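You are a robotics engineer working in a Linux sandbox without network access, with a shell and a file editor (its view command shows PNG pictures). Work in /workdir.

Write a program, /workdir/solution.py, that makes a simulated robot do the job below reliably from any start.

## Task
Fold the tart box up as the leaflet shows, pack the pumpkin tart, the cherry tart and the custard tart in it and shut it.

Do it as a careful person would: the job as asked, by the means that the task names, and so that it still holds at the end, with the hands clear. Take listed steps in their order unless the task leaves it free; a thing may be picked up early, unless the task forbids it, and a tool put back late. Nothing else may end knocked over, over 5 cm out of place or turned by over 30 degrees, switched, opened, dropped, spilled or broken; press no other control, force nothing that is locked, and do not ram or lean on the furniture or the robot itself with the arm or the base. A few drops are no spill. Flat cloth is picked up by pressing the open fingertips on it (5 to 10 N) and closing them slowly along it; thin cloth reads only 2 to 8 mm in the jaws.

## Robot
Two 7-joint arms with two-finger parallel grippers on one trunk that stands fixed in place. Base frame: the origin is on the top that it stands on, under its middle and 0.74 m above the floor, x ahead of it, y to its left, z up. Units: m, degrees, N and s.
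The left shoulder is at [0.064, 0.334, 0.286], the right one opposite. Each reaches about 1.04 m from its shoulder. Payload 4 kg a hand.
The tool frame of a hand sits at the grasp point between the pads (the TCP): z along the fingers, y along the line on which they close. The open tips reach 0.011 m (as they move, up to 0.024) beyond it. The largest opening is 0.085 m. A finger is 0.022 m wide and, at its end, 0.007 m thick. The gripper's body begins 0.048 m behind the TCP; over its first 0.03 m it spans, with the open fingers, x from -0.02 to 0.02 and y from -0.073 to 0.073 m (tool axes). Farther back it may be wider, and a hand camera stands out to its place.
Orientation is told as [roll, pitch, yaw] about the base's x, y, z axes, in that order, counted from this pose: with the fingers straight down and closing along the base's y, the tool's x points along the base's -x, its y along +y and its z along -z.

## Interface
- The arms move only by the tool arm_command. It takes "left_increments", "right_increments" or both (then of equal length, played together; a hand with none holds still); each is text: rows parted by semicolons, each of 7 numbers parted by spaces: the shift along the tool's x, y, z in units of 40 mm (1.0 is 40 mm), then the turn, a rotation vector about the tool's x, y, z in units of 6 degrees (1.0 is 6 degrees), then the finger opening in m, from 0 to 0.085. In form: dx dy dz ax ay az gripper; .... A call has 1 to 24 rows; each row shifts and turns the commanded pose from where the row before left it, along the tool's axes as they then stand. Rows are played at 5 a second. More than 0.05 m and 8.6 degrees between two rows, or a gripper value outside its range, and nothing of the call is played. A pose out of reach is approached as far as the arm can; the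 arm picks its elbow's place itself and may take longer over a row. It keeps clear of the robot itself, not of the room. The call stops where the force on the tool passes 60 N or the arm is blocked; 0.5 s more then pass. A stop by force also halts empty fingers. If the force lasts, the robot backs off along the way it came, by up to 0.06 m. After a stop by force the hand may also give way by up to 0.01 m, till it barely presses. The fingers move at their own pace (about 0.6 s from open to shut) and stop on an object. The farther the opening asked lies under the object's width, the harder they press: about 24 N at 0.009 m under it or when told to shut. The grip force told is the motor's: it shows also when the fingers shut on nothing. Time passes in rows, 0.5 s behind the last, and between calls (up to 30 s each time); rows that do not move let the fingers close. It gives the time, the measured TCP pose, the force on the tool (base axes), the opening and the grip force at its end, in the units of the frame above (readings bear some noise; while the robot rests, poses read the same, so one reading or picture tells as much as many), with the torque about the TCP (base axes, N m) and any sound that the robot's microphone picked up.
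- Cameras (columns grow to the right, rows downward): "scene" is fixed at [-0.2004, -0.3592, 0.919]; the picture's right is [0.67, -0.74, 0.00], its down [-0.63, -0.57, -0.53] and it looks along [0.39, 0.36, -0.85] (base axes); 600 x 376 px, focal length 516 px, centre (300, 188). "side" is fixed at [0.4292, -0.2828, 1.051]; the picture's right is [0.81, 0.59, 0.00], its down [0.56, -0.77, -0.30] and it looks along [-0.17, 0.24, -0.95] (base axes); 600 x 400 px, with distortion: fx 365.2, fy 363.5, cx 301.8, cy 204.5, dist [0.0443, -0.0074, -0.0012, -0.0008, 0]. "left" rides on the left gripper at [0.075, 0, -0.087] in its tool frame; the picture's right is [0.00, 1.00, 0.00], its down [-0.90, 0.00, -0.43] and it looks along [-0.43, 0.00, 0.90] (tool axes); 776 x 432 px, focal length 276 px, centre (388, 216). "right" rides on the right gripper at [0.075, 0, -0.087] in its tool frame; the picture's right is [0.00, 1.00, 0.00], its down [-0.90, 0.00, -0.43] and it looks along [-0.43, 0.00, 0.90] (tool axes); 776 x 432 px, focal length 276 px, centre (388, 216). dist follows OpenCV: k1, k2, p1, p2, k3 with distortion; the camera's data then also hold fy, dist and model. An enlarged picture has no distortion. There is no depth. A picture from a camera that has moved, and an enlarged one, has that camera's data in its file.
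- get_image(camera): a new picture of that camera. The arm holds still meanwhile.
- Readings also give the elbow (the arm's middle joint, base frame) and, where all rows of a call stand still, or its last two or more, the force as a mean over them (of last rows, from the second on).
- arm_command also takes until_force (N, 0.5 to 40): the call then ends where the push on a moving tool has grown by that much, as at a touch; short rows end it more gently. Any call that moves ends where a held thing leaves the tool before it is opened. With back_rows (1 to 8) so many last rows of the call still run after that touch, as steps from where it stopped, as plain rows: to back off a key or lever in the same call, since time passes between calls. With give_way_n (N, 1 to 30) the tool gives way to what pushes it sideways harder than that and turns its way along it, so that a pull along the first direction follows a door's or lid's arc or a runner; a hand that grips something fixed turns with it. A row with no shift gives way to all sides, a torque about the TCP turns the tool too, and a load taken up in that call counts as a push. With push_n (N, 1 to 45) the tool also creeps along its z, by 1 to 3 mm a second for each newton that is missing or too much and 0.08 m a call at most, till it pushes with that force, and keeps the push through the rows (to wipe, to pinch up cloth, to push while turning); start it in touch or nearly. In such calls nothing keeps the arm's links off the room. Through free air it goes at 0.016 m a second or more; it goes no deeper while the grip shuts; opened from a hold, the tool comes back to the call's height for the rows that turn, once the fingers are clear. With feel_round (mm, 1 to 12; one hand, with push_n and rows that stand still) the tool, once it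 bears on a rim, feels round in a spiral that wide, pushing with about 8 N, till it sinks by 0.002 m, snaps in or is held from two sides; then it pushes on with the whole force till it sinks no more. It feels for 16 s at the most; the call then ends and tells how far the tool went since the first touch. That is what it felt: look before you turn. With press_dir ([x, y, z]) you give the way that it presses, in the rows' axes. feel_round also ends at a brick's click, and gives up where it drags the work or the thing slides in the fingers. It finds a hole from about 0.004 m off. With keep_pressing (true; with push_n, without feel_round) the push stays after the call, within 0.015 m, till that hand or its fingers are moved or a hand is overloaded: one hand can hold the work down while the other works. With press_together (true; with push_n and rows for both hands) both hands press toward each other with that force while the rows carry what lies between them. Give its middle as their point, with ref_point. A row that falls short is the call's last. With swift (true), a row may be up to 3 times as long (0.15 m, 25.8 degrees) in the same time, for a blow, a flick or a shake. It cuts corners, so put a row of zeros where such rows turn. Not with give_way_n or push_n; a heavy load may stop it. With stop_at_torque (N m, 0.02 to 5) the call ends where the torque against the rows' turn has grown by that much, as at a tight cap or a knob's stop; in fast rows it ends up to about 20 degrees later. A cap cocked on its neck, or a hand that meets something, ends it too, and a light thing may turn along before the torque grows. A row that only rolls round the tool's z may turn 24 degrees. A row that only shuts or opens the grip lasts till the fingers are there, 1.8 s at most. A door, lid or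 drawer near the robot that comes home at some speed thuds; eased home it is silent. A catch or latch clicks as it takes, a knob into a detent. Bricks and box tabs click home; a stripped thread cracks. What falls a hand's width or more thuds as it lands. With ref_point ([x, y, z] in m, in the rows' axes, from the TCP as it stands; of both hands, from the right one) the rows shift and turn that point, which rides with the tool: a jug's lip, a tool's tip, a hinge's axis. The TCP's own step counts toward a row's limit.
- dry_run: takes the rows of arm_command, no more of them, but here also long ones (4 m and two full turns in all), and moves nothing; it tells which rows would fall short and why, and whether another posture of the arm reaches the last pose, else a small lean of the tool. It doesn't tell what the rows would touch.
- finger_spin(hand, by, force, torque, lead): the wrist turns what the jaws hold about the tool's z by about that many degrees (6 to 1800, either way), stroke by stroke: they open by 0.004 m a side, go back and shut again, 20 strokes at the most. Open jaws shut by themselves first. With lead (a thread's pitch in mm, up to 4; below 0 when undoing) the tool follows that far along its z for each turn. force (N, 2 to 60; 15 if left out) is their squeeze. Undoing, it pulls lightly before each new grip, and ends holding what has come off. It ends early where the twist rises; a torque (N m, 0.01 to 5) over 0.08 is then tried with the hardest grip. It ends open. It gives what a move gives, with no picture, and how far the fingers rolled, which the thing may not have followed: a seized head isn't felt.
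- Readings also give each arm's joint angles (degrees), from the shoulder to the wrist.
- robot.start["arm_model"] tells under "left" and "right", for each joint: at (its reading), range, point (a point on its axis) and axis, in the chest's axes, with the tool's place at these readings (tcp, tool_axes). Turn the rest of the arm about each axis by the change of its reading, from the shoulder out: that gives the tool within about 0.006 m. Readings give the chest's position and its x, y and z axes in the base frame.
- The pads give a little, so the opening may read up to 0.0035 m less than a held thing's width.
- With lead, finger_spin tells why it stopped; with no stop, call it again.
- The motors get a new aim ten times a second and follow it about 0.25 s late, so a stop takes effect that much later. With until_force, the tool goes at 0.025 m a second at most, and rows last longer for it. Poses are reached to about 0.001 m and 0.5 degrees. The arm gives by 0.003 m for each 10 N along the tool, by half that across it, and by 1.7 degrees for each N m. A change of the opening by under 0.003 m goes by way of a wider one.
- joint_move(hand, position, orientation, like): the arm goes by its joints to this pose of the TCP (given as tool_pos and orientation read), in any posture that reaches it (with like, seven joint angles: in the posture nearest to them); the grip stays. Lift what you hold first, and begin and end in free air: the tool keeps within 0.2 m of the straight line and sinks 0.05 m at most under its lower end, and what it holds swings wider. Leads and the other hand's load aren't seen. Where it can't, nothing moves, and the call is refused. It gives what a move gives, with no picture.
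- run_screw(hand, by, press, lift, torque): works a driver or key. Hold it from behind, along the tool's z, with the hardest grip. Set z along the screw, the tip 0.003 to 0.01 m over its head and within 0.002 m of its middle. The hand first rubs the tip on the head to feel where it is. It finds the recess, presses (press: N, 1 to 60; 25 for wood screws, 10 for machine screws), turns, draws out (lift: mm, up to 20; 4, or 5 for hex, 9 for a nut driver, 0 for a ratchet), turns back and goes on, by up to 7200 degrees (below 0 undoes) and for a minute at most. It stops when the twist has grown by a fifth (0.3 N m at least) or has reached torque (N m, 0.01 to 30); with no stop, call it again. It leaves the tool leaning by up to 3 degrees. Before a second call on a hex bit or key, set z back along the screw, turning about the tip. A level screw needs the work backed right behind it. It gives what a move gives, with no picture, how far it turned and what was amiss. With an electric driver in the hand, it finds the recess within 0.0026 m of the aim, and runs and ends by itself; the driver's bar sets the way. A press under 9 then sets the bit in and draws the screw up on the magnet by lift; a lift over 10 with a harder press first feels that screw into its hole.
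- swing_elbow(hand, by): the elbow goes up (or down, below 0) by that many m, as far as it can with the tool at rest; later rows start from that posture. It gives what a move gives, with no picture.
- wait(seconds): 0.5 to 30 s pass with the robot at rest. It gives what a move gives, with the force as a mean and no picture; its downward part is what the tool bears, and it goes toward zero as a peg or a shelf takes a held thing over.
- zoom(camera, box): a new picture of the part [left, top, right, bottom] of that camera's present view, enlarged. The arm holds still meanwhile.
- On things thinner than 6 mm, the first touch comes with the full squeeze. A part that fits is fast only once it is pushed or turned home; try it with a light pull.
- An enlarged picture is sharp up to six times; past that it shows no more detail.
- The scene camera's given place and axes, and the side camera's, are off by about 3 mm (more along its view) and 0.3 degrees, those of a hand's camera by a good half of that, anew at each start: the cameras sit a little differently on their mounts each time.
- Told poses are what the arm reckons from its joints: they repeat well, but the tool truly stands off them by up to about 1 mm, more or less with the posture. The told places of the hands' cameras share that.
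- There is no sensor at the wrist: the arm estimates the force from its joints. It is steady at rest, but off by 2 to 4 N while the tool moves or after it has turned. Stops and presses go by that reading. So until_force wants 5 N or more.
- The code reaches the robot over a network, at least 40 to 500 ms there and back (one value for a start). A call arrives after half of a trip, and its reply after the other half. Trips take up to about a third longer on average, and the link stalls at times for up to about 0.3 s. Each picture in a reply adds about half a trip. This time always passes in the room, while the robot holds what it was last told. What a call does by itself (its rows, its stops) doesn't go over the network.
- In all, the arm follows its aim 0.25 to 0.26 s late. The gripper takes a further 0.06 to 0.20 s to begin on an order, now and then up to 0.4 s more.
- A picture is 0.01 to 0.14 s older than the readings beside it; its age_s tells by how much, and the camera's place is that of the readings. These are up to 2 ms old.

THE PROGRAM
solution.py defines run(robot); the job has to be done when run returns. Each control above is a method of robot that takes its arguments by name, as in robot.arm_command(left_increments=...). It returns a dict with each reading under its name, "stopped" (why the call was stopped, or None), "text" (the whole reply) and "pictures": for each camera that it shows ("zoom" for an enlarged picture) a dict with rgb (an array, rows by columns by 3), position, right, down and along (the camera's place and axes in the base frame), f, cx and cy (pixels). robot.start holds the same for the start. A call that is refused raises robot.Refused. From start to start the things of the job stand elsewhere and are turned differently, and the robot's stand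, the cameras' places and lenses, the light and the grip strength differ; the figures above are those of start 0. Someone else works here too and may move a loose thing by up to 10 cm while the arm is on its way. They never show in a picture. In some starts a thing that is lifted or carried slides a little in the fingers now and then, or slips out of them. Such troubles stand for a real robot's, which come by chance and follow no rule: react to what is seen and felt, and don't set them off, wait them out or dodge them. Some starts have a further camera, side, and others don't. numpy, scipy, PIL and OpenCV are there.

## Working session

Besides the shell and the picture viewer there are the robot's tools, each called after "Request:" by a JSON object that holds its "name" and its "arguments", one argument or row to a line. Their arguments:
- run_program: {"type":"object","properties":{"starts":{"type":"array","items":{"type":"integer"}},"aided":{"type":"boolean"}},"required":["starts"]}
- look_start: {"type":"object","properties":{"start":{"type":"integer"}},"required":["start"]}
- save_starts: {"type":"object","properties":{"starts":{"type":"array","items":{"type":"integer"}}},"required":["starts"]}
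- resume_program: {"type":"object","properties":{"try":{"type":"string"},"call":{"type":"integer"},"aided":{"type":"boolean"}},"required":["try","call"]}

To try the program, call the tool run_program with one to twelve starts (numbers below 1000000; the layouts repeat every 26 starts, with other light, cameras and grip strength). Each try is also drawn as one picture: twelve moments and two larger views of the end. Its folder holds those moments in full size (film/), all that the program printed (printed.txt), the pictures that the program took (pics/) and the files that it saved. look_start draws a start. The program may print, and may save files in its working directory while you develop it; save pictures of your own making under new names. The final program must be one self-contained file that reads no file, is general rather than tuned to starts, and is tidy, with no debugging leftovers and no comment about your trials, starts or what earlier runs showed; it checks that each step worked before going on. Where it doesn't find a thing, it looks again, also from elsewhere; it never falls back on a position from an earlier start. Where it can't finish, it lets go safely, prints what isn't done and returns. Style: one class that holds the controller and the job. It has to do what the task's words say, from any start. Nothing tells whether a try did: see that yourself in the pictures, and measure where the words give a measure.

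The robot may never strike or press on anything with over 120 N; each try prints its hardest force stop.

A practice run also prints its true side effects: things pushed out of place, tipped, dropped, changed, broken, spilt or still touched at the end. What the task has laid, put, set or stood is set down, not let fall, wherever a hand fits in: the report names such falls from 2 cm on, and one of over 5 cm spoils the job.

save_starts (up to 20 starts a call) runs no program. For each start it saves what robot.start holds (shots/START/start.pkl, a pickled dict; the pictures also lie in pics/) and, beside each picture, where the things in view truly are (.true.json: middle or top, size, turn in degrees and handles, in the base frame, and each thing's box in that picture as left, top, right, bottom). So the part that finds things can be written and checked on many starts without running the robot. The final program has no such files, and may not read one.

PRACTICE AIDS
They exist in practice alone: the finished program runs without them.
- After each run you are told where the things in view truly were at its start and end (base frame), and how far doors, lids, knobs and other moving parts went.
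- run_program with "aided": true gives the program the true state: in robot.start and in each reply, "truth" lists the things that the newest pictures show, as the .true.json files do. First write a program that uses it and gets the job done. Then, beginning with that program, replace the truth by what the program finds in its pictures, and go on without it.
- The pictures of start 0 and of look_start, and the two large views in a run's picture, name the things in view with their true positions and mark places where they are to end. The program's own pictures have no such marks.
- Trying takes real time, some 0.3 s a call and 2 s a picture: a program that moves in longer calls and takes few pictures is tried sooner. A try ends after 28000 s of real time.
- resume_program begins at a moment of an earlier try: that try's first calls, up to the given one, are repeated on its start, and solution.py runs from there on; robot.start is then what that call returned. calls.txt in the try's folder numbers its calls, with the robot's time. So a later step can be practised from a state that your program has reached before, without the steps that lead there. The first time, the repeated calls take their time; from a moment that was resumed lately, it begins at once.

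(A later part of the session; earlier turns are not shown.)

```bash
cd /workdir; cat src/a_head.py src/b_ctl.py
```

```text
"""Folds the tart box, packs the pumpkin, cherry and custard tarts in it and shuts it.

Lengths are in mm and angles in degrees; metres appear only in the robot's own calls.
The box frame lies under the middle of the box's floor: X points to a side wall, Y to
the lid, Z up. A box pose is (x, y, yaw) in the robot's base frame.
"""
import contextlib
import functools
import itertools
import re
from collections import namedtuple

import cv2
import numpy as np
from scipy import ndimage, sparse, spatial
from scipy.sparse import csgraph
from scipy.spatial.transform import Rotation

HANDS = ('left', 'right')
OTHER = {'left': 'right', 'right': 'left'}
UP = np.array([0.0, 0.0, 1.0])

# ---------------------------------------------------------------- the robot
FINGERS_DOWN = np.diag([-1.0, 1.0, -1.0])
UPPER_ARM, FOREARM, WRIST = 421.0, 314.0, 309.0
TABLE_HEIGHT, FREE_HEIGHT = 740.0, 75.0
LEAST_SLACK, AMPLE_SLACK = -5.0, 25.0
MAST = ((0, 0, 0), (0, 0, 60), 44), ((35, 0, 80), (-60, 0, 150), 40), ((-25, 0, 120), (-110, 0, 800), 32)

# ---------------------------------------------------------------- the things
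CARD = 3.0
TART_RADIUS, TART_TOP = 26.5, 17.0
BOARD_HEIGHT, BOARD_OUTLINE = 10.0, [(-130, -65), (130, -65), (130, 65), (-130, 65)]
BOARD_POINTS = np.array(list(itertools.product(range(-125, 126, 10), range(-60, 61, 10), [BOARD_HEIGHT])))
# Each tart's filling: the range of its hue in Lab, and the least depth of its colour.
FILLINGS = {'pumpkin': (44, 64, 0.55), 'cherry': (15, 44, 0.4), 'custard': (74, 110, 0.42)}
TARTS = tuple(FILLINGS)
TART_GRIP = 48.0
# How far the hand is sent past a card's edge to grip it by friction; the arm gives about 2 N for each mm.
EDGE_PRESS = 10.5
# Where each tart goes in the box frame, and the way that the hand faces there.
TART_SLOTS = {'pumpkin': (42, 21, 0), 'cherry': (-42, 21, 0), 'custard': (0, -26, -90)}
SIDE_NAMES = {1: 'right', -1: 'left'}


def mirrored(name, parent, corners):
    """A panel on the +X side and its twin on the -X side."""
    return {(name, s): (parent if isinstance(parent, str) else (parent[0], s), [(s * x, y) for x, y in corners])
            for s in (1, -1)}


# Each panel: its parent and its outline in the flat blank, beginning with its crease.
PANELS = {
    'floor': (None, [(-84, -76.5), (84, -76.5), (84, 76.5), (-84, 76.5)]),
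    **mirrored('side', 'floor', [(84, 73.4), (84, -73.4), (125.2, -73.4), (125.2, 73.4)]),
    **mirrored('front ear', ('side',), [(123.3, -73.4), (87.2, -73.4), (87.2, -126.5), (113.3, -126.5),
                                        (123.3, -106.5)]),
    **mirrored('back ear', ('side',), [(123.3, 73.4), (87.2, 73.4), (87.2, 121.5), (113.3, 121.5), (123.3, 101.5)]),
    'front': ('floor', [(-85.5, -76.5), (85.5, -76.5), (85.5, -117.8), (-85.5, -117.8)]),
    'rim': ('front', [(-81.5, -117.8), (81.5, -117.8), (81.5, -124.5), (-81.5, -124.5)]),
    'inner': ('rim', [(-81.5, -124.5), (81.5, -124.5), (78.5, -164), (-78.5, -164)]),
    'back': ('floor', [(-84, 76.5), (84, 76.5), (84, 117.4), (-84, 117.4)]),
    'lid': ('back', [(-79.6, 117.4), (79.6, 117.4), (79.6, 260.3), (-79.6, 260.3)]),
    **mirrored('wing', 'lid', [(79.6, 255), (79.6, 124), (88, 125.7), (100, 138), (112.3, 159), (112.3, 241.5)]),
    'flap': ('lid', [(-74.8, 260.3), (74.8, 260.3), (62.7, 293.4), (-62.7, 293.4)]),
}
CREASES = [name for name in PANELS if name != 'floor']
SLOTS = [[(s * 28, -72), (s * 65, -72), (s * 65, -67.5), (s * 28, -67.5)] for s in (1, -1)]
TABS = (28, 65)

# The map of the table top: its corner in the base frame, its cell and its shape.
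MAP_CORNER, MAP_CELL, MAP_SHAPE = np.array([-240.0, -780.0]), 3.0, (340, 520)
MAP_POINTS = np.dstack([*(MAP_CORNER[:, None, None] + MAP_CELL * np.indices(MAP_SHAPE)), np.zeros(MAP_SHAPE)])

# A hand's place: the TCP, the tool's axes as columns, and the finger opening.
Place = namedtuple('Place', 'point axes grip')
# A picture: colours, where the robot hides nothing, and the camera's data.
View = namedtuple('View', 'hand colour clear origin axes focal centre')
# Edge samples as one view shows them: their index, base-frame point, pixel, outward image normal,
# pixels per mm, and the width in pixels of the card's dark cut face beyond them.
Edges = namedtuple('Edges', 'index point pixel across scale band')
# One way to do a step: the working hand's key places in the box frame (the first is its hover), the choices
# of key places for the other hand, what the step's method needs to know, and the most slack that each hand has this way.
Way = namedtuple('Way', 'keys helps detail hands', defaults=(dict.fromkeys(HANDS, AMPLE_SLACK),))
# A step of the job: the folds that it leaves, its ways, the force that holds the card down, its method, and the
# tart that it fetches.
Step = namedtuple('Step', 'name folds ways force method tart', defaults=(None,))


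class Trouble(Exception):
    """A step did not come off."""


def unit(v):
    v = np.asarray(v, float)
    return v / np.maximum(np.linalg.norm(v, axis=-1, keepdims=True), 1e-9)


def wrap(angle):
    return (np.asarray(angle) + 180.0) % 360.0 - 180.0


def heading(angle):
    """The level unit vector at this angle."""
    a = np.radians(angle)
    return np.stack([np.cos(a), np.sin(a), np.zeros_like(a)], -1)


def bearing(v):
    return np.degrees(np.arctan2(v[..., 1], v[..., 0]))


def turn(axis, angle):
    return Rotation.from_rotvec(np.multiply.outer(np.radians(angle), axis)).as_matrix()


def dot(a, b):
    return np.einsum('...i,...i', a, b)


def yawed(angle):
    ahead = heading(angle)
    return np.stack([ahead, heading(np.add(angle, 90)), np.broadcast_to(UP, ahead.shape)], -1)


def placed(points, pose):
    """Box-frame points in the base frame; with many poses, one set for each."""
    pose = np.asarray(pose, float)
    shift = pose * (1, 1, 0)
    return np.asarray(points, float) @ yawed(pose[..., 2]).swapaxes(-1, -2) + (
        shift[..., None, :] if pose.ndim > 1 else shift)


def in_base(place, pose):
    """A hand's box-frame place in the base frame; with many poses, one for each."""
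    spin = yawed(pose[..., 2])
    return Place(spin @ place.point + pose * (1, 1, 0), spin @ place.axes, place.grip)


def stacked(places):
    return Place(np.array([one.point for one in places]), np.array([one.axes for one in places]),
                 max(one.grip for one in places))


def in_box(points, pose):
    """Base-frame points in the box frame."""
    return (np.asarray(points, float) - pose * np.array([1, 1, 0])) @ yawed(pose[2])


def along_outline(corners, step):
    """Points along a convex outline, and the outward normal at each."""
    corners = np.array([(x, y, 0.0) for x, y in corners])
    points, normals = [], []
    for a, b in zip(corners, np.roll(corners, -1, 0)):
        count = max(1, int(round(np.linalg.norm(b - a) / step)))
        normal = unit(np.cross(b - a, UP))
        normal *= np.sign(normal @ (a - corners.mean(0)))
        points += [a + (b - a) * (i + 0.5) / count for i in range(count)]
        normals += [normal] * count
    return np.array(points), np.array(normals)


@functools.lru_cache(None)
def half_planes(corners):
    middles, normals = along_outline(corners, 1e6)
    return normals[:, :2].T, (middles * normals).sum(1)


def outside_by(corners, points):
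    """How far points lie outside a convex outline (below 0: inside)."""
    normals, offsets = half_planes(tuple(corners))
    return (points[..., :2] @ normals - offsets).max(-1)


def segment_gap(a, b, c, d):
    """The least distance between the segments ab and cd."""
    u, v, w = b - a, d - c, a - c
    uu, uv, vv, uw, vw = dot(u, u), dot(u, v), dot(v, v), dot(u, w), dot(v, w)
    s = np.clip((uv * vw - vv * uw) / np.maximum(uu * vv - uv * uv, 1e-6), 0, 1)
    t = np.clip((uv * s + vw) / np.maximum(vv, 1e-6), 0, 1)
    s = np.clip((uv * t - uw) / np.maximum(uu, 1e-6), 0, 1)
    return np.linalg.norm(w + s[..., None] * u - t[..., None] * v, axis=-1)


def tip_length(grip):
    """How far the fingertips reach beyond the TCP at this opening."""
    return np.sqrt(57.05 ** 2 - (grip / 2 - 5) ** 2) - 32


def tips_at(x, y, z, facing, lean=(0, 0), grip=0.0):
    """Fingertips at a point, the camera toward `facing`, the wrist shifted by the slope `lean`."""
    down = unit([-lean[0], -lean[1], -1])
    ahead = heading(facing)
    ahead = unit(ahead - down * (ahead @ down))
    axes = np.column_stack([ahead, np.cross(down, ahead), down])
    return Place(np.array([x, y, z], float) - down * tip_length(grip), axes, grip)


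def fingertips(place):
    return place.point + place.axes[:, 2] * tip_length(place.grip)


def raised(place, by):
    return place._replace(point=place.point + UP * by)


def panel_frames(folds):
    """For each panel the turn and shift that take it from the flat blank to its place."""
    frames = {'floor': (np.eye(3), np.zeros(3))}
    for name in CREASES:
        pivot, axis = CREASE_LINES[name]
        spin, shift = frames[PANELS[name][0]]
        fold = turn(axis, folds[name])
        frames[name] = (spin @ fold, shift + spin @ (pivot - fold @ pivot))
    return frames


def crease_line(name):
    middles, normals = along_outline(PANELS[name][1], 1e6)
    return middles[0] + UP * CARD / 2, np.cross(-normals[0], UP)


CREASE_LINES = {name: crease_line(name) for name in CREASES}


def edge_samples():
    """Points on the panels' edges: panel, point, outward normal, and the crease there (-1: a cut edge)."""
    names, rows = list(PANELS), []
    for index, (name, (parent, corners)) in enumerate(PANELS.items()):
        for point, normal in zip(*along_outline(corners, 5.0)):
            beyond = [other for other in names if outside_by(PANELS[other][1], point + 0.7 * normal) < 0]
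            if name == 'inner' and normal[1] < -0.9 and TABS[0] - 3 < abs(point[0]) < TABS[1] + 3:
                continue
            if not beyond:
                rows.append((index, point, normal, -1))
            elif beyond[0] == parent or PANELS[beyond[0]][0] == name:
                rows.append((index, point, normal, CREASES.index(name if beyond[0] == parent else beyond[0])))
    for corners in SLOTS:
        rows += [(0, point, -normal, -1) for point, normal in zip(*along_outline(corners, 5.0))]
    return [np.array(column) for column in zip(*rows)]


EDGE_PANEL, EDGE_POINT, EDGE_NORMAL, EDGE_CREASE = edge_samples()


def lineage(name):
    return [] if name == 'floor' else [name] + lineage(PANELS[name][0])


# CARRIES[panel, crease]: the panel moves when this crease folds.
CARRIES = np.array([[crease in lineage(name) for crease in CREASES] for name in PANELS])


def card_points(folds, step=20.0, filled=False):
    """Points on the card in the box frame: along the panels' edges, or all over them."""
    frames, points = panel_frames(folds), []
    for name, (_, corners) in PANELS.items():
        flat = np.vstack([along_outline(corners, step)[0], [(x, y, 0) for x, y in corners]])
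        if filled:
            low, high = flat.min(0), flat.max(0)
            grid = np.array(list(itertools.product(np.arange(low[0], high[0], step), np.arange(low[1], high[1], step),
                                                   [0.0])))
            flat = np.vstack([flat, grid[outside_by(corners, grid) < -5]])
        points.append((flat + UP * CARD / 2) @ frames[name][0].T + frames[name][1])
    return np.vstack(points)


def card_above(folds, height):
    """The points of the card above a height, made ready for distance queries."""
    points = card_points(folds, 12, filled=True)
    return spatial.KDTree(np.vstack([points[points[:, 2] > height], 2000 * UP]))


def lid_point(back, lid, along, inward=0.0):
    """(Y, Z) of a point `along` the lid from its crease and `inward` of its face."""
    a, b = np.radians([back, back + lid])
    return (76.5 + 40.9 * np.cos(a) + along * np.cos(b) - inward * np.sin(b),
            1.5 + 40.9 * np.sin(a) + along * np.sin(b) + inward * np.cos(b))


def hand_blocks(grip):
    """The gripper as blocks (low corner, high corner) in its tool frame; the last ones are its cameras."""
    half, tip = grip / 2, tip_length(grip)
    finger = [((-11.5, half, tip - 38), (11.5, half + 8, tip)),
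              ((-13, half, tip - 50), (13, half + 14, tip - 8)),
              ((-19, half * 0.75, tip - 56), (19, half + 22, tip - 38)),
              ((-20, 0, -90), (20, 58 + half / 3, -53)),
              ((-19, half * 0.55, -60), (19, 36 + half * 0.9, tip - 52))]
    twin = [((x0, -y1, z0), (x1, -y0, z1)) for (x0, y0, z0), (x1, y1, z1) in finger]
    return np.array(finger + twin + [((-58, -44, -170), (38, 44, -84)), ((30, -18, -120), (100, 18, -84)),
                                     ((28, -49, -164), (80, 49, -120))], float)


def hand_balls(place):
    """The gripper and the wrist as balls: their middles for each of the places, and their radii."""
    half, tip = place.grip / 2, tip_length(place.grip)
    pairs = [(0, half + 2, tip - 12, 13), (0, half + 4, tip - 34, 19), (0, half * 0.6 + 20, -42, 24),
             (0, half / 3 + 40, -66, 26), (54, 26, -150, 29)]
    balls = np.array([(x, s * y, z, radius) for x, y, z, radius in pairs for s in (1, -1)] + [
        (-36, 0, -100, 25), (50, 0, -101, 22), (79, 0, -101, 23), (0, 0, -100, 43),
        *[(0, 0, z, 46) for z in np.linspace(-150, -WRIST, 4)]])
    return place.point[..., None, :] + balls[:, :3] @ place.axes.swapaxes(-1, -2), balls[:, 3]


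def hands_apart(one, two):
    """The gap between two hands."""
    (a, a_radius), (b, b_radius) = hand_balls(one), hand_balls(two)
    gaps = np.linalg.norm(a[..., :, None, :] - b[..., None, :, :], axis=-1) - a_radius[:, None] - b_radius
    return gaps.min((-1, -2))


def signed_distance(free, cell):
    """For each cell the distance to the nearest cell that is not free; below 0 within those."""
    return (np.where(free, ndimage.distance_transform_edt(free) - 0.5,
                     0.5 - ndimage.distance_transform_edt(~free)) * cell).astype(np.float32)


def on_map(values, points, coarseness=1):
    """The values that a map of the table top, or of the room above it, has at these points."""
    cells = ((points - (*MAP_CORNER, 0)) / (coarseness * MAP_CELL) + 0.5).astype(int)[..., :values.ndim]
    return values.take(np.ravel_multi_index(np.moveaxis(cells, -1, 0), values.shape, mode='clip'))


def near_points(points, radius):
    """The cells of the map within a radius of any of the points."""
    mask = np.zeros(MAP_SHAPE, np.uint8)
    for point in points:
        row, column = np.round((point[:2] - MAP_CORNER) / MAP_CELL).astype(int).tolist()
        cv2.circle(mask, (column, row), round(radius / MAP_CELL), 1, -1)
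    return mask > 0


class TartBoxPacker:
    """The controller and the job."""

    def __init__(self, robot):
        self.robot = robot
        self.state = dict(robot.start)
        chest = np.array(self.state['chest position'])
        self.shoulder = {hand: (chest + np.array(robot.start['arm_model'][hand]['point'][0]) * (1, 1, 0)) * 1000
                         for hand in HANDS}
        self.aim = {hand: self.measured(hand) for hand in HANDS}
        self.loaded, self.holder = False, None
        self.mount_error = np.zeros(12)
        self.mount_information = np.diag(np.tile([2.0, 2.0, 4.0, 0.2, 0.2, 0.2], 2) ** -2.0)
        self.card_tint = {hand: np.array([0.01, 0.22]) for hand in HANDS}
        self.pose = self.board = self.free = self.table = self.room = None
        self.folds = dict.fromkeys(CREASES, 0.0)
        self.tarts, self.plan, self.rests, self.elbow_room = {}, {}, {}, {}
        self.tried = []

    # ================================================================ moving

    def call(self, name, **arguments):
        reply = getattr(self.robot, name)(**arguments)
        before = self.holder and fingertips(self.measured(self.holder))
        self.state.update(reply)
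        if self.holder:
            # The card creeps along with the finger that holds it down.
            self.pose = self.pose + (fingertips(self.measured(self.holder)) - before) * (1, 1, 0)
        return reply

    def reading(self, hand, name):
        return np.array(self.state[f'{hand}_{name}'], float)

    def measured(self, hand):
        axes = Rotation.from_euler('xyz', self.reading(hand, 'orientation'), degrees=True).as_matrix() @ FINGERS_DOWN
        return Place(self.reading(hand, 'tool_pos') * 1000, axes,
                     float(np.clip(self.reading(hand, 'grip_width') * 1000, 0, 85)))

    def resync(self, *hands):
        """Takes the measured pose for the commanded one, as it is in free air and after a stop."""
        for hand in hands:
            self.aim[hand] = self.measured(hand)._replace(grip=self.aim[hand].grip)

    def cut_into_rows(self, paths, step):
        """The places after each row, for paths of equal length that are played together."""
        rows, last = {hand: [] for hand in paths}, dict(self.aim)
        for goals in zip(*paths.values()):
            goals = dict(zip(paths, goals))
            shift = {hand: goals[hand].point - last[hand].point for hand in paths}
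            spin = {hand: Rotation.from_matrix(last[hand].axes.T @ goals[hand].axes).as_rotvec() for hand in paths}
            count = 1 + int(max(max(np.linalg.norm(shift[hand]) / step, np.degrees(np.linalg.norm(spin[hand])) / 8.5)
                                for hand in paths))
            for hand, share in itertools.product(paths, np.arange(1, count + 1) / count):
                rows[hand].append(Place(last[hand].point + share * shift[hand],
                                        last[hand].axes @ Rotation.from_rotvec(share * spin[hand]).as_matrix(),
                                        goals[hand].grip))
            last = goals
        return rows

    def increments(self, hand, places):
        text = []
        for before, after in zip([self.aim[hand]] + places, places):
            numbers = [*(after.point - before.point) @ before.axes / 40,
                       *Rotation.from_matrix(before.axes.T @ after.axes).as_rotvec(degrees=True) / 6, after.grip / 1000]
            text.append(' '.join(f'{number:.5f}' for number in numbers))
        return ';'.join(text)

    def move(self, paths, step=40.0, **options):
        """Plays a base-frame path for each given hand; tells whether a touch ended it."""
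        rows, restarts = self.cut_into_rows(paths, step), 0
        if self.holder in paths:
            self.holder = None
        while any(rows.values()):
            twists = {hand: self.joint_slack(hand, stacked([self.aim[hand]] + rows[hand][:24]))[1] for hand in rows}
            turned = {hand: np.maximum.accumulate(np.abs(wrap(twist[1:] - twist[0]))) for hand, twist in twists.items()}
            count = max(1, min((angles < (180 if self.holder else 70)).sum() for angles in turned.values()))
            reply = self.call('arm_command', **options,
                              **{f'{hand}_increments': self.increments(hand, rows[hand][:count]) for hand in rows})
            stop, short = reply['stopped'] or '', 'out of reach' in reply['text']
            last_row = re.search(r'stopped in row (\d+)', reply['text'])
            played = int(last_row.group(1)) if last_row else count
            self.aim.update({hand: rows[hand][:played][-1] for hand in rows})
            if stop or short or 'push_n' in options:
                self.resync(*rows)
            if 'as much as was asked' in stop:
                return True
            unhindered = 'blocked' in stop and all(np.linalg.norm(self.reading(hand, 'force')) < 8 for hand in rows)
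            if (unhindered or 'left the tool' in stop and not self.loaded) and restarts < 8:
                rows = self.cut_into_rows({hand: rows[hand][played - 1:] for hand in rows}, step)
                restarts += 1
            elif stop or short:
                raise Trouble(stop or 'a place was out of reach')
            else:
                rows = {hand: rows[hand][count:] for hand in rows}
                self.raise_elbows(hand for hand in rows if turned[hand][count - 1] > 15 and not self.holder)
        return False

    def raise_elbows(self, hands):
        """Swings these arms' elbows up again where the turning of the hand has made them sag sideways."""
        for hand in hands:
            if np.linalg.norm(self.reading(hand, 'elbow') * 1000 - self.arm_line(hand, self.aim[hand])[1]) > 60:
                self.call('swing_elbow', hand=hand, by=0.3)

    def play(self, hand, places, step=40.0, **options):
        """Plays one hand's path, given in the box frame."""
        return self.move({hand: [in_base(place, self.pose) for place in places]}, step, **options)

    def pause(self, seconds):
        self.call('wait', seconds=seconds)

    def set_grip(self, hand, grip):
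        """Opens or shuts the fingers in place, and gives their opening."""
        self.move({hand: [self.aim[hand]._replace(grip=grip)] * 3})
        return self.measured(hand).grip

    def feel_down(self, hand, depth, force):
        """Lowers a hand till it touches; gives the height of its fingertips, or None without a touch."""
        if self.move({hand: [raised(self.aim[hand], -depth)]}, until_force=force):
            return fingertips(self.measured(hand))[2]
        return None

    def hold_down(self, hand, place, force):
        """Presses the shut fingers on the card at a box-frame place, and leaves them pressing."""
        self.play(hand, [raised(place, 8)], 20)
        height = self.feel_down(hand, 18, 9)
        if height is None or abs(height - CARD) > 4:
            raise Trouble('the holding finger did not land on the card')
        self.move({hand: [self.aim[hand]] * 3}, push_n=force, keep_pressing=True)
        self.holder = hand

    def lift_hands(self, *hands, height=FREE_HEIGHT):
        """Lifts the fingertips straight up into free air, and on toward a height as far as there is room."""
        def lifted(place, level):
            return raised(place, max(level - fingertips(place)[2], 0))

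        def slack(hand, place):
            return min(self.hand_slack(hand, place), self.robot_apart(hand, place, goals[OTHER[hand]]))

        goals = {hand: lifted(self.aim[hand], FREE_HEIGHT * (hand in hands)) for hand in HANDS}
        least = {hand: min(slack(hand, goals[hand]) - 5, 0) for hand in hands}
        for level, hand in itertools.product(np.arange(height, FREE_HEIGHT, -10)[::-1], hands):
            if slack(hand, lifted(goals[hand], level)) > least[hand]:
                goals[hand] = lifted(goals[hand], level)
        self.move({hand: [goals[hand]] for hand in hands if goals[hand].point[2] > self.aim[hand].point[2] + 1}, 35)
        self.resync(*hands)

    def jump(self, hand, place):
        """Goes to a base-frame place by the joints, into the posture with the elbow up."""
        side = 1 if hand == 'left' else -1
        swing = bearing(place.point - self.shoulder[hand])
        like = [-side * swing, 0, 0, 95, 0, 80, -side * wrap(bearing(place.axes[:, 0]) - swing)]
        reply = self.call('joint_move', hand=hand, position=(place.point / 1000).tolist(), like=list(map(float, like)),
                          orientation=Rotation.from_matrix(place.axes @ FINGERS_DOWN).as_euler('xyz', True).tolist())
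        self.resync(hand)
        if reply['stopped']:
            raise Trouble(reply['stopped'])
```

```bash
cd /workdir; cat src/c_plan.py src/e_look.py
```

```text
    # ================================================================ room to move
    # Each slack is in mm, or scaled to count alike.

    def arm_line(self, hand, place):
        """The shoulder, the elbow and the wrist, with the elbow up."""
        shoulder, wrist = self.shoulder[hand], place.point - WRIST * place.axes[..., 2]
        length = np.linalg.norm(wrist - shoulder, axis=-1, keepdims=True)
        along = np.minimum((UPPER_ARM ** 2 + length ** 2 - FOREARM ** 2) / (2 * length), UPPER_ARM)
        out = (wrist - shoulder) / length
        return shoulder, shoulder + out * along + unit(UP - out * out[..., 2:]) * np.sqrt(
            UPPER_ARM ** 2 - along ** 2), wrist

    def joint_slack(self, hand, place):
        """The slack of the arm's joints, and the twist of its last one."""
        shoulder, elbow, wrist = self.arm_line(hand, place)
        down, forearm, side = place.axes[..., 2], unit(wrist - elbow), unit(np.cross(UP, wrist - shoulder))
        length = np.linalg.norm(wrist - shoulder, axis=-1)
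        bend = np.degrees(np.arctan2(dot(np.cross(forearm, down), side), dot(forearm, down)))
        swerve = np.degrees(np.abs(np.arcsin(dot(down, side))))
        twist = np.degrees(np.arctan2(dot(forearm, place.axes[..., 1]), dot(forearm, place.axes[..., 0])))
        return np.min([length - 254, 718 - length, 3 * (bend - 4), 2 * (110 - bend), 3 * (2.5 * bend - swerve),
                       1.5 * (168 - np.abs(twist))], 0), twist

    def room_slack(self, place):
        middles, radii = hand_balls(place)
        return (on_map(self.room, middles, 2) - radii).min(-1) - 2

    def hand_slack(self, hand, place):
        return np.minimum(self.joint_slack(hand, place)[0], self.room_slack(place))

    def link_gaps(self, hand, place, other):
        """The gaps between the two arms' links; the last is that between the hands, taken as rods."""
        links = []
        for side, where in ((hand, place), (OTHER[hand], other)):
            joints = [*self.arm_line(side, where), where.point - 100 * where.axes[..., 2]]
            links.append(list(zip(joints, joints[1:])))
        return np.array(np.broadcast_arrays(*(segment_gap(*a, *b) for a, b in itertools.product(*links)))) - 105

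    def arms_apart(self, hand, place, other):
        return self.link_gaps(hand, place, other)[:-1].min(0)

    def robot_apart(self, hand, place, other):
        return np.minimum(self.arms_apart(hand, place, other), hands_apart(place, other))

    def chart_rests(self):
        """Finds where each hand can wait, high up near its shoulder, and maps the room that this leaves the other."""
        for hand, side in zip(HANDS, (1, -1)):
            places = [tips_at(*(self.shoulder[hand] + radius * heading(side * angle))[:2], height, side * (angle + 115))
                      for height in (240, 320) for radius, angle in (
                          (270, -20), (250, 5), (220, -45), (220, 35), (170, -20), (170, 10), (170, 70))]
            self.rests[hand] = [place for place in places if self.hand_slack(hand, place) > 5]
            work = Place(MAP_POINTS[::4, ::4] + 90 * UP, FINGERS_DOWN, 0)
            gaps = np.array([self.link_gaps(OTHER[hand], work, rest).min(0) for rest in self.rests[hand]])
            self.elbow_room[OTHER[hand]] = np.minimum.accumulate(gaps[..., ::side], 2)[..., ::side].max(0)

    def alone_slack(self, hand, place):
        """The slack that a working hand has from the other one at rest."""
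        return on_map(self.elbow_room[hand], place.point - 0.7 * WRIST * place.axes[..., 2], 4)

    def off_card(self, place, card):
        """The slack between a hand and the standing parts of the box."""
        middles, radii = hand_balls(place)
        return (card.query(in_box(middles, self.pose))[0] - radii).min(-1) - 8

    def card_slack(self, folds, poses):
        """The slack of the card in the room, and of its footing on the table."""
        feet = [(x, y, 0) for x in (-60, 60) for y in (-55, 55 if folds['back'] > 20 else 110)]
        return np.minimum(1.5 * (on_map(self.room, placed(card_points(folds, 30), poses), 2).min(-1) - 5),
                          on_map(self.table, placed(feet, poses)).min(-1))

    # ================================================================ travelling

    def crossing(self, hand, start, goal, height, bulge):
        """A path up to a height, across it in a bow, and down."""
        ends = np.array([(*place.point[:2], max(place.point[2], height)) for place in (start, goal)])
        arm = bearing(self.arm_line(hand, stacked([start, goal]))[2] - self.shoulder[hand])
        twist = wrap(bearing(stacked([start, goal]).axes[..., 0]) - arm)
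        spin = wrap(arm[1] - arm[0]) + twist[1] - twist[0]
        tilt = Rotation.from_matrix(start.axes.T @ yawed(-spin) @ goal.axes).as_rotvec()
        count = max(np.hypot(np.linalg.norm(ends[1] - ends[0]), 3 * bulge) / 34,
                    np.hypot(spin, np.degrees(np.linalg.norm(tilt))) / 8.3)
        share = np.linspace(0, 1, int(count) + 2)
        across = ends[0] + np.outer(share, ends[1] - ends[0]) + np.outer(
            bulge * np.sin(np.pi * share), heading(bearing(ends[1] - ends[0]) + 90))
        up, down = (np.linspace(place.point, end, int(np.ceil((end - place.point)[2] / 34)), endpoint=False)
                    for place, end in zip((start, goal), ends))
        share = np.r_[np.zeros(len(up)), share, np.ones(len(down))]
        axes = yawed(share * spin) @ start.axes @ Rotation.from_rotvec(np.outer(share, tilt)).as_matrix()
        return Place(np.vstack([up, across, down[::-1]]), axes, max(start.grip, goal.grip))

    def leg(self, hand, start, goal, other=None):
        """The best path of one hand past the room, the card and the other hand, and its cost."""
        best, card = (np.inf, None), card_above(self.folds, 50)
        for height, bulge in itertools.product((0, 130, 170, 210, 260, 370), (0, 50, -50, 120, -120)):
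            path = self.crossing(hand, start, goal, height, bulge)
            rows = np.arange(len(path.point))
            if len(rows) + 0.5 >= best[0]:
                continue
            slack = np.minimum(self.hand_slack(hand, path), self.off_card(path, card))
            if other is not None:
                slack = np.minimum(slack, self.robot_apart(hand, path, other))
            # A tight start or goal excuses the rows next to it.
            excuse = np.maximum(8 - slack[0] - 1.5 * rows, min(8 - slack[-1], 16) - 1.5 * rows[::-1])
            least = (slack + excuse.clip(0)).min()
            cost = len(rows) + 50 * np.exp(-least / 5) if least > LEAST_SLACK else np.inf
            if cost < best[0]:
                best = (cost, [Place(point, axes, goal.grip) for point, axes in zip(path.point, path.axes)])
        return best

    def travel(self, goals):
        """Brings both hands to base-frame places: together if they can, else in turn, if need be by way of a rest."""
        paths = {hand: self.leg(hand, self.aim[hand], goals[hand])[1] for hand in HANDS}
        if all(paths.values()):
            rows = max(map(len, paths.values()))
            paths = {hand: path + path[-1:] * (rows - len(path)) for hand, path in paths.items()}
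            gaps = self.robot_apart('left', stacked(paths['left']), stacked(paths['right']))
            if gaps.min() > min(15, gaps[0] - 1, gaps[-1] - 1):
                self.move(paths, 45)
                return self.resync(*HANDS)
        orders = [[(hand, goals[hand]), (OTHER[hand], goals[OTHER[hand]])] for hand in HANDS]
        orders += [[(order[1][0], rest)] + order for order in orders for rest in self.rests[order[1][0]]]
        best = (np.inf, [])
        for order in orders:
            places, total, legs = dict(self.aim), 0, []
            for hand, goal in order:
                if total < best[0]:
                    cost, path = self.leg(hand, places[hand], goal, places[OTHER[hand]])
                    places[hand], total, legs = goal, total + cost, legs + [{hand: path}]
            best = min(best, (total, legs), key=lambda option: option[0])
        if not best[1]:
            raise Trouble('the hands found no clear path')
        for leg in best[1]:
            self.move(leg, 45)
        return self.resync(*HANDS)

    def travel_alone(self, hand, places):
        """Brings one hand to the first of its base-frame places, and the other out of the way of them all."""
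        idle = OTHER[hand]
        rests = [self.aim[idle]] * int(fingertips(self.aim[idle])[2] > 230) + self.rests[idle]
        gaps = [min(self.robot_apart(hand, stacked(places), rest).min(), 40) for rest in rests]
        if max(gaps) < 3 * LEAST_SLACK:
            raise Trouble('the idle hand found no place out of the way')
        self.travel({hand: places[0], idle: rests[np.argmax(gaps)]})

    # ================================================================ where the box has to lie

    def keys_slack(self, hand, keys, poses, most, least=LEAST_SLACK, alone=False):
        """For each box pose, the slack of a hand at its key places, which it must reach without unwinding.

        The slack is at most `most`, and is not worked out further once it is down to `least`.
        """
        slack, twist = np.minimum(np.full(len(poses), AMPLE_SLACK), most), np.full(len(poses), np.nan)
        for key in keys:
            live = np.flatnonzero(slack > least)
            place = in_base(key, poses[live])
            joints, turned = self.joint_slack(hand, place)
            slack[live] = np.minimum(slack[live], np.where(np.abs(turned - twist[live]) > 180, -np.inf, joints))
            twist[live] = turned
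            if fingertips(key)[2] < 8:
                slack[live] = np.minimum(slack[live], on_map(self.table, place.point))
            if alone:
                slack[live] = np.minimum(slack[live], self.alone_slack(hand, place))
        for key in keys:
            live = np.flatnonzero(slack > least)
            slack[live] = np.minimum(slack[live], self.room_slack(in_base(key, poses[live])))
        return slack

    def best_ways(self, step, folds, poses):
        """For each box pose, the best slack for a step and what gives it: the numbers of hand, way and help."""
        best, choice = np.full(len(poses), LEAST_SLACK), np.zeros((len(poses), 3), int)
        card = np.minimum(self.card_slack(folds, poses), self.card_slack({**folds, **step.folds}, poses))
        if step.tart:
            gaps = (placed(card_points(folds, 30), poses) - self.tarts[step.tart])[..., :2]
            card = np.minimum(card, np.linalg.norm(gaps, axis=-1).min(-1) - 75)
        walls = card_above(folds, 12)
        for w, way in enumerate(step.ways):
            caps = [self.help_slack(way.keys, keys, walls if step.force else None) for keys in way.helps]
            for h, hand in enumerate(HANDS):
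                most = min(way.hands[hand], AMPLE_SLACK - 13 * (self.tried.count((step.name, h, w)) // 2 * 2))
                own = self.keys_slack(hand, way.keys, poses, np.minimum(card, most), best, not way.helps)
                for k, keys in enumerate(way.helps or [None]):
                    live = np.flatnonzero(np.minimum(own, caps[k] if keys else np.inf) > best)
                    slack = own[live]
                    if keys and live.size:
                        slack = self.keys_slack(OTHER[hand], keys, poses[live], np.minimum(slack, caps[k]), best[live])
                        live, slack = live[slack > best[live]], slack[slack > best[live]]
                        for pair in itertools.zip_longest(way.keys, keys, fillvalue=keys[-1]) if live.size else ():
                            slack = np.minimum(slack, self.arms_apart(hand, *(in_base(key, poses[live]) for key in pair)))
                    choice[live[slack > best[live]]] = h, w, k
                    best[live] = np.maximum(best[live], slack)
        return best, choice

    @staticmethod
    def help_slack(work, keys, walls):
        """The slack of the helping hand from the working one; if it holds the card down, from the walls too."""
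        slack = 2 * min(hands_apart(stacked(work), key).min() for key in keys) + 6
        if walls is None:
            return slack
        middles, radii = hand_balls(stacked(keys))
        lean = np.linalg.norm(keys[-1].axes[:2, 2])
        return min(slack, 3 * (walls.query(middles)[0] - radii).min() + 12, AMPLE_SLACK - 25 * lean)

    @staticmethod
    def holds_to_move(folds):
        """Box-frame places by which the box can be moved: pressed on while it is flat, else pinched by a wall."""
        if folds['lid'] > 55:
            return []
        pinches = [tips_at(84 * s, -25, 12, facing, grip=30)
                   for s in (1, -1) if folds['side', s] > 60 for facing in (90, -90)]
        if folds['inner'] > 60:
            pinches += [tips_at(45 * s, -73, 12, facing, grip=30) for s in (1, -1) for facing in (0, 180)]
        return pinches or [tips_at(x, y, CARD, facing) for facing in (45, 135, 225, 315)
                           for x, y in ((0, 0), (55, 0), (-55, 0), (0, -50), (0, 50), (0, 160), (0, 230))]

    def plan_moves(self, steps):
        """Chooses for each step a pose for the box, so that it has room and is moved little.

        Gives the plan's cost and, for each step, the pose before it and the moves that lead on from there: the hand,
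        its hold and the box's poses on the way.
        """
        xs, ys = (np.arange(low + (at - low) % 18, high, 18) for at, low, high in zip(self.pose, (0, -420), (540, 420)))
        yaws = self.pose[2] + np.arange(36) * 10.0
        poses = np.stack(np.meshgrid(xs, ys, yaws, indexing='ij'), -1)
        stages = list(itertools.accumulate([self.folds] + [step.folds for step in steps], lambda a, b: {**a, **b}))
        tightest = min(0, self.card_slack(self.folds, self.pose) - 1)
        usable = np.max([self.card_slack(folds, poses.reshape(-1, 3)) for folds in (stages[0], stages[-1])], 0)
        usable = usable.reshape(poses.shape[:3]) > tightest
        poses, count = poses[usable], usable.sum()
        number = np.pad(np.where(usable, np.cumsum(usable).reshape(usable.shape) - 1, -1), ((1,), (1,), (0,)),
                        constant_values=-1)
        pairs = []
        for offset in list(itertools.product((-1, 0, 1), repeat=3))[:13]:
            twin = np.roll(number, offset, (0, 1, 2))
            pairs.append(np.column_stack([number.ravel(), twin.ravel()])[((number >= 0) & (twin >= 0)).ravel()])
        one, two = np.vstack(pairs).T
        stride = np.linalg.norm(wrap(poses[one] - poses[two]) * (1, 1, 1.5), axis=1) / 400
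        value, plans, known = np.zeros(count), [], {}
        for step, folds in reversed(list(zip(steps, stages))):
            slack = self.best_ways(step, folds, poses)[0]
            value += np.where(slack > LEAST_SLACK, 8 * np.exp(-slack / 7), 1000 if step is not steps[0] else 1e6)
            # Layer 0 of the graph is the box at rest, each other layer the box in one hold; the last node is the goal.
            holds = list(itertools.product(HANDS, self.holds_to_move(folds)))
            card, nodes = self.card_slack(folds, poses), np.arange(count)
            edges = [(np.full(count, (len(holds) + 1) * count), nodes, value + 1)]
            for layer, (hand, hold) in enumerate(holds, 1):
                key = hand, hold.point.tobytes(), hold.axes.tobytes()
                if key not in known:
                    known[key] = self.keys_slack(hand, [hold], poses, AMPLE_SLACK, alone=True)
                fits = (known[key] > 3) & (card > (tightest if step is steps[0] else 0))
                toll = 1 + 6 * np.exp(-np.minimum(known[key], card).clip(-20) / 7)
                go = fits[one] & fits[two] & ((poses[one, 2] == poses[two, 2]) | (hold.grip > 0))
                for a, b, cost in ((nodes[fits], nodes[fits] + layer * count, 0.7 + 0.3 * toll[fits]),
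                                   (one[go] + layer * count, two[go] + layer * count,
                                    stride[go] * (toll[one[go]] + toll[two[go]]) / 2)):
                    edges += [(a, b, cost), (b, a, cost)]
            a, b, cost = map(np.concatenate, zip(*edges))
            goal = (len(holds) + 1) * count
            value, onward = csgraph.dijkstra(sparse.csr_matrix((cost, (a, b)), (goal + 1,) * 2), indices=goal,
                                             return_predecessors=True)
            value = value[:count] - 1
            plans.insert(0, (holds, onward, goal))
        node, plan = np.argmin(np.linalg.norm(poses - self.pose, axis=1)), {}
        total = value[node]
        for step, (holds, onward, goal) in zip(steps, plans):
            route = [node]
            while onward[route[-1]] != goal:
                route.append(onward[route[-1]])
            plan[step.name] = poses[node], [(*holds[layer - 1], poses[np.array(list(part)) % count])
                                            for layer, part in itertools.groupby(route, lambda n: n // count) if layer]
            node = route[-1]
        return total, plan


    # ================================================================ looking

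    def survey(self):
        """Pictures of the whole table from high up, three from each hand."""
        rounds, views = {}, []
        for hand, side in zip(HANDS, (1, -1)):
            places = [tips_at(x, side * y, 335, side * facing, -lean * heading(side * facing)[:2])
                      for x, y, facing, lean in ((325, 160, 90, 0.08), (360, 150, 0, 0.25), (340, 160, -90, 0.25))]
            rounds[hand] = places[::-1] if self.reading(hand, 'joint angles')[6] > -25 else places
        if self.room is None:
            first, second = sorted(HANDS, key=lambda hand: self.aim[hand].point @ self.shoulder[hand])
            try:
                self.jump(first, rounds[first][0])
            except self.robot.Refused:
                first, second = second, first
                self.jump(first, rounds[first][0])
            self.jump(second, rounds[second][0])
        else:
            self.travel({hand: rounds[hand][0] for hand in HANDS})
        for stop in range(3):
            self.move({hand: [rounds[hand][stop]] for hand in HANDS})
            views += [self.snap(hand) for hand in HANDS]
        self.resync(*HANDS)
        return views

    def view_of(self, point, avoid=()):
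        """Brings a hand over a point and takes a picture; `avoid` lists camera places that were used before."""
        choices = []
        for hand, angle, radius, height, facing in itertools.product(
                HANDS, range(0, 360, 45), (40, 110, 190), (200, 320), (-50, 0, 50)):
            place = tips_at(*(point + radius * heading(angle))[:2], height, angle + facing)
            lens = place.point + place.axes @ (75, 0, -87)
            if self.hand_slack(hand, place) > 8 and all(np.linalg.norm(lens - used) > 130 for used in avoid):
                choices.append((radius + abs(height - 320) / 2 + abs(abs(facing) - 50) / 2, hand, place))
        if not choices:
            raise Trouble('no camera can be brought there')
        _, hand, place = min(choices, key=lambda choice: choice[0])
        self.travel_alone(hand, [place])
        return self.snap(hand)

    def find_box(self, views, centre, half, yaws):
        """The best fit of the box, folded as it is, within `half` of `centre`."""
        slack = {name: 3.0 if self.folds[name] > 10 else 0.5 for name in CREASES}
        return max((self.fit_box(views, pose, self.folds, slack, (8, 5, 3, 2))
                    for pose in self.search_box(views, self.folds, centre, np.array(half), yaws)),
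                   key=lambda fit: fit[2])

    def find_tarts(self, views, names, centre=(250, 0), half=(400, 720)):
        """The middles of the named tarts' tops, as far as the views show them."""
        found, merits = {}, {}
        for view in views:
            lens = self.camera(view)[0]
            for name, point, merit in self.spot_tarts(view, centre, half, BOARD_HEIGHT + TART_TOP):
                merit += unit(lens - point)[2]
                if name in names and merit > merits.get(name, 0):
                    height = self.height_under(point) + TART_TOP
                    found[name], merits[name] = lens + (point - lens) * (height - lens[2]) / (point - lens)[2], merit
        return found

    def height_under(self, point):
        """The height of what a tart at this point stands on: the board, the card or the table."""
        if self.board is None or outside_by(BOARD_OUTLINE, in_box(point, self.board)) < 0:
            return BOARD_HEIGHT
        return CARD if outside_by(PANELS['floor'][1], in_box(point, self.pose)) < 0 else 0.0

    def chart(self, views):
        """Finds the tarts and their board in the views, and maps the room round them."""
        self.tarts = self.find_tarts(views, TARTS)
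        if self.tarts:
            points, normals = along_outline(BOARD_OUTLINE, 5.0)
            self.board = self.sweep(views, points + UP * BOARD_HEIGHT, bearing(normals),
                                    np.median(list(self.tarts.values()), 0)[:2], np.array([100, 100]),
                                    np.arange(-90, 90, 3.0))[0]
        self.chart_table(views)
        self.chart_room()

    def take_stock(self):
        """Finds the flat blank and the tarts, and learns the cameras' errors and the room."""
        for _ in range(2):
            views = self.survey()
            self.pose, _, agreement, _ = self.find_box(views, (250, 0), (260, 440), np.arange(-180, 180, 2.5))
            if agreement > 0.7:
                break
        else:
            raise Trouble('the blank was not found')
        self.learn_tint(views, self.pose)
        self.pose = self.fit_box(views, self.pose, self.folds, dict.fromkeys(CREASES, 0.3), (4, 3, 2, 2, 1.5), True)[0]
        self.chart(views)
        for turn_number in range(4):
            if len(self.tarts) == len(TARTS) and all(self.free_at(tart, 75) for tart in self.tarts.values()):
                return
            spot = np.mean(list(self.tarts.values()), 0) if self.tarts else (220, 480 * (-1) ** turn_number, 0)
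            views.append(self.view_of(np.array(spot), [view.origin for view in views[6:]]))
            self.chart(views)
        if len(self.tarts) < len(TARTS):
            raise Trouble('not every tart was found')

    def free_at(self, point, radius):
        return self.free[near_points([point], radius)].all()

    def glance(self):
        """Makes sure, from where the hands are, that the box still lies where it did."""
        before = self.pose
        if not self.see_box([self.snap(hand) for hand in HANDS], ()) or self.distance(before, self.pose) > 12:
            raise Trouble('the box is not where it was')

    def look(self, *worked):
        """Lifts the hands and finds the box and its folds again, from elsewhere if that leaves a doubt."""
        self.lift_hands(*HANDS, height=card_points(self.folds)[:, 2].max().clip(40, 140) + 150)
        views = [self.snap(hand) for hand in HANDS]
        for _ in range(2):
            if self.see_box(views, worked):
                return
            views.append(self.view_of(self.pose * (1, 1, 0), [view.origin for view in views]))
        if not self.see_box(views, worked):
            raise Trouble('the box was not found')

    @staticmethod
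    def distance(one, two):
        return np.linalg.norm((one - two)[:2]) + 2.5 * abs(wrap(one[2] - two[2]))

    def see_box(self, views, worked):
        """Takes the box's pose and folds from these views; the creases just `worked` may stand at any angle."""
        slack = {name: 15.0 if name in worked else 4.0 if self.folds[name] > 10 else 1.0 for name in CREASES}
        self.pose, self.folds, agreement, doubt = self.fit_box(views, self.pose, self.folds, slack, (8, 5, 3, 2))
        self.dbg = f'a{agreement:.2f}>{agreement:.2f} d{doubt:.1f}'
        return True
```

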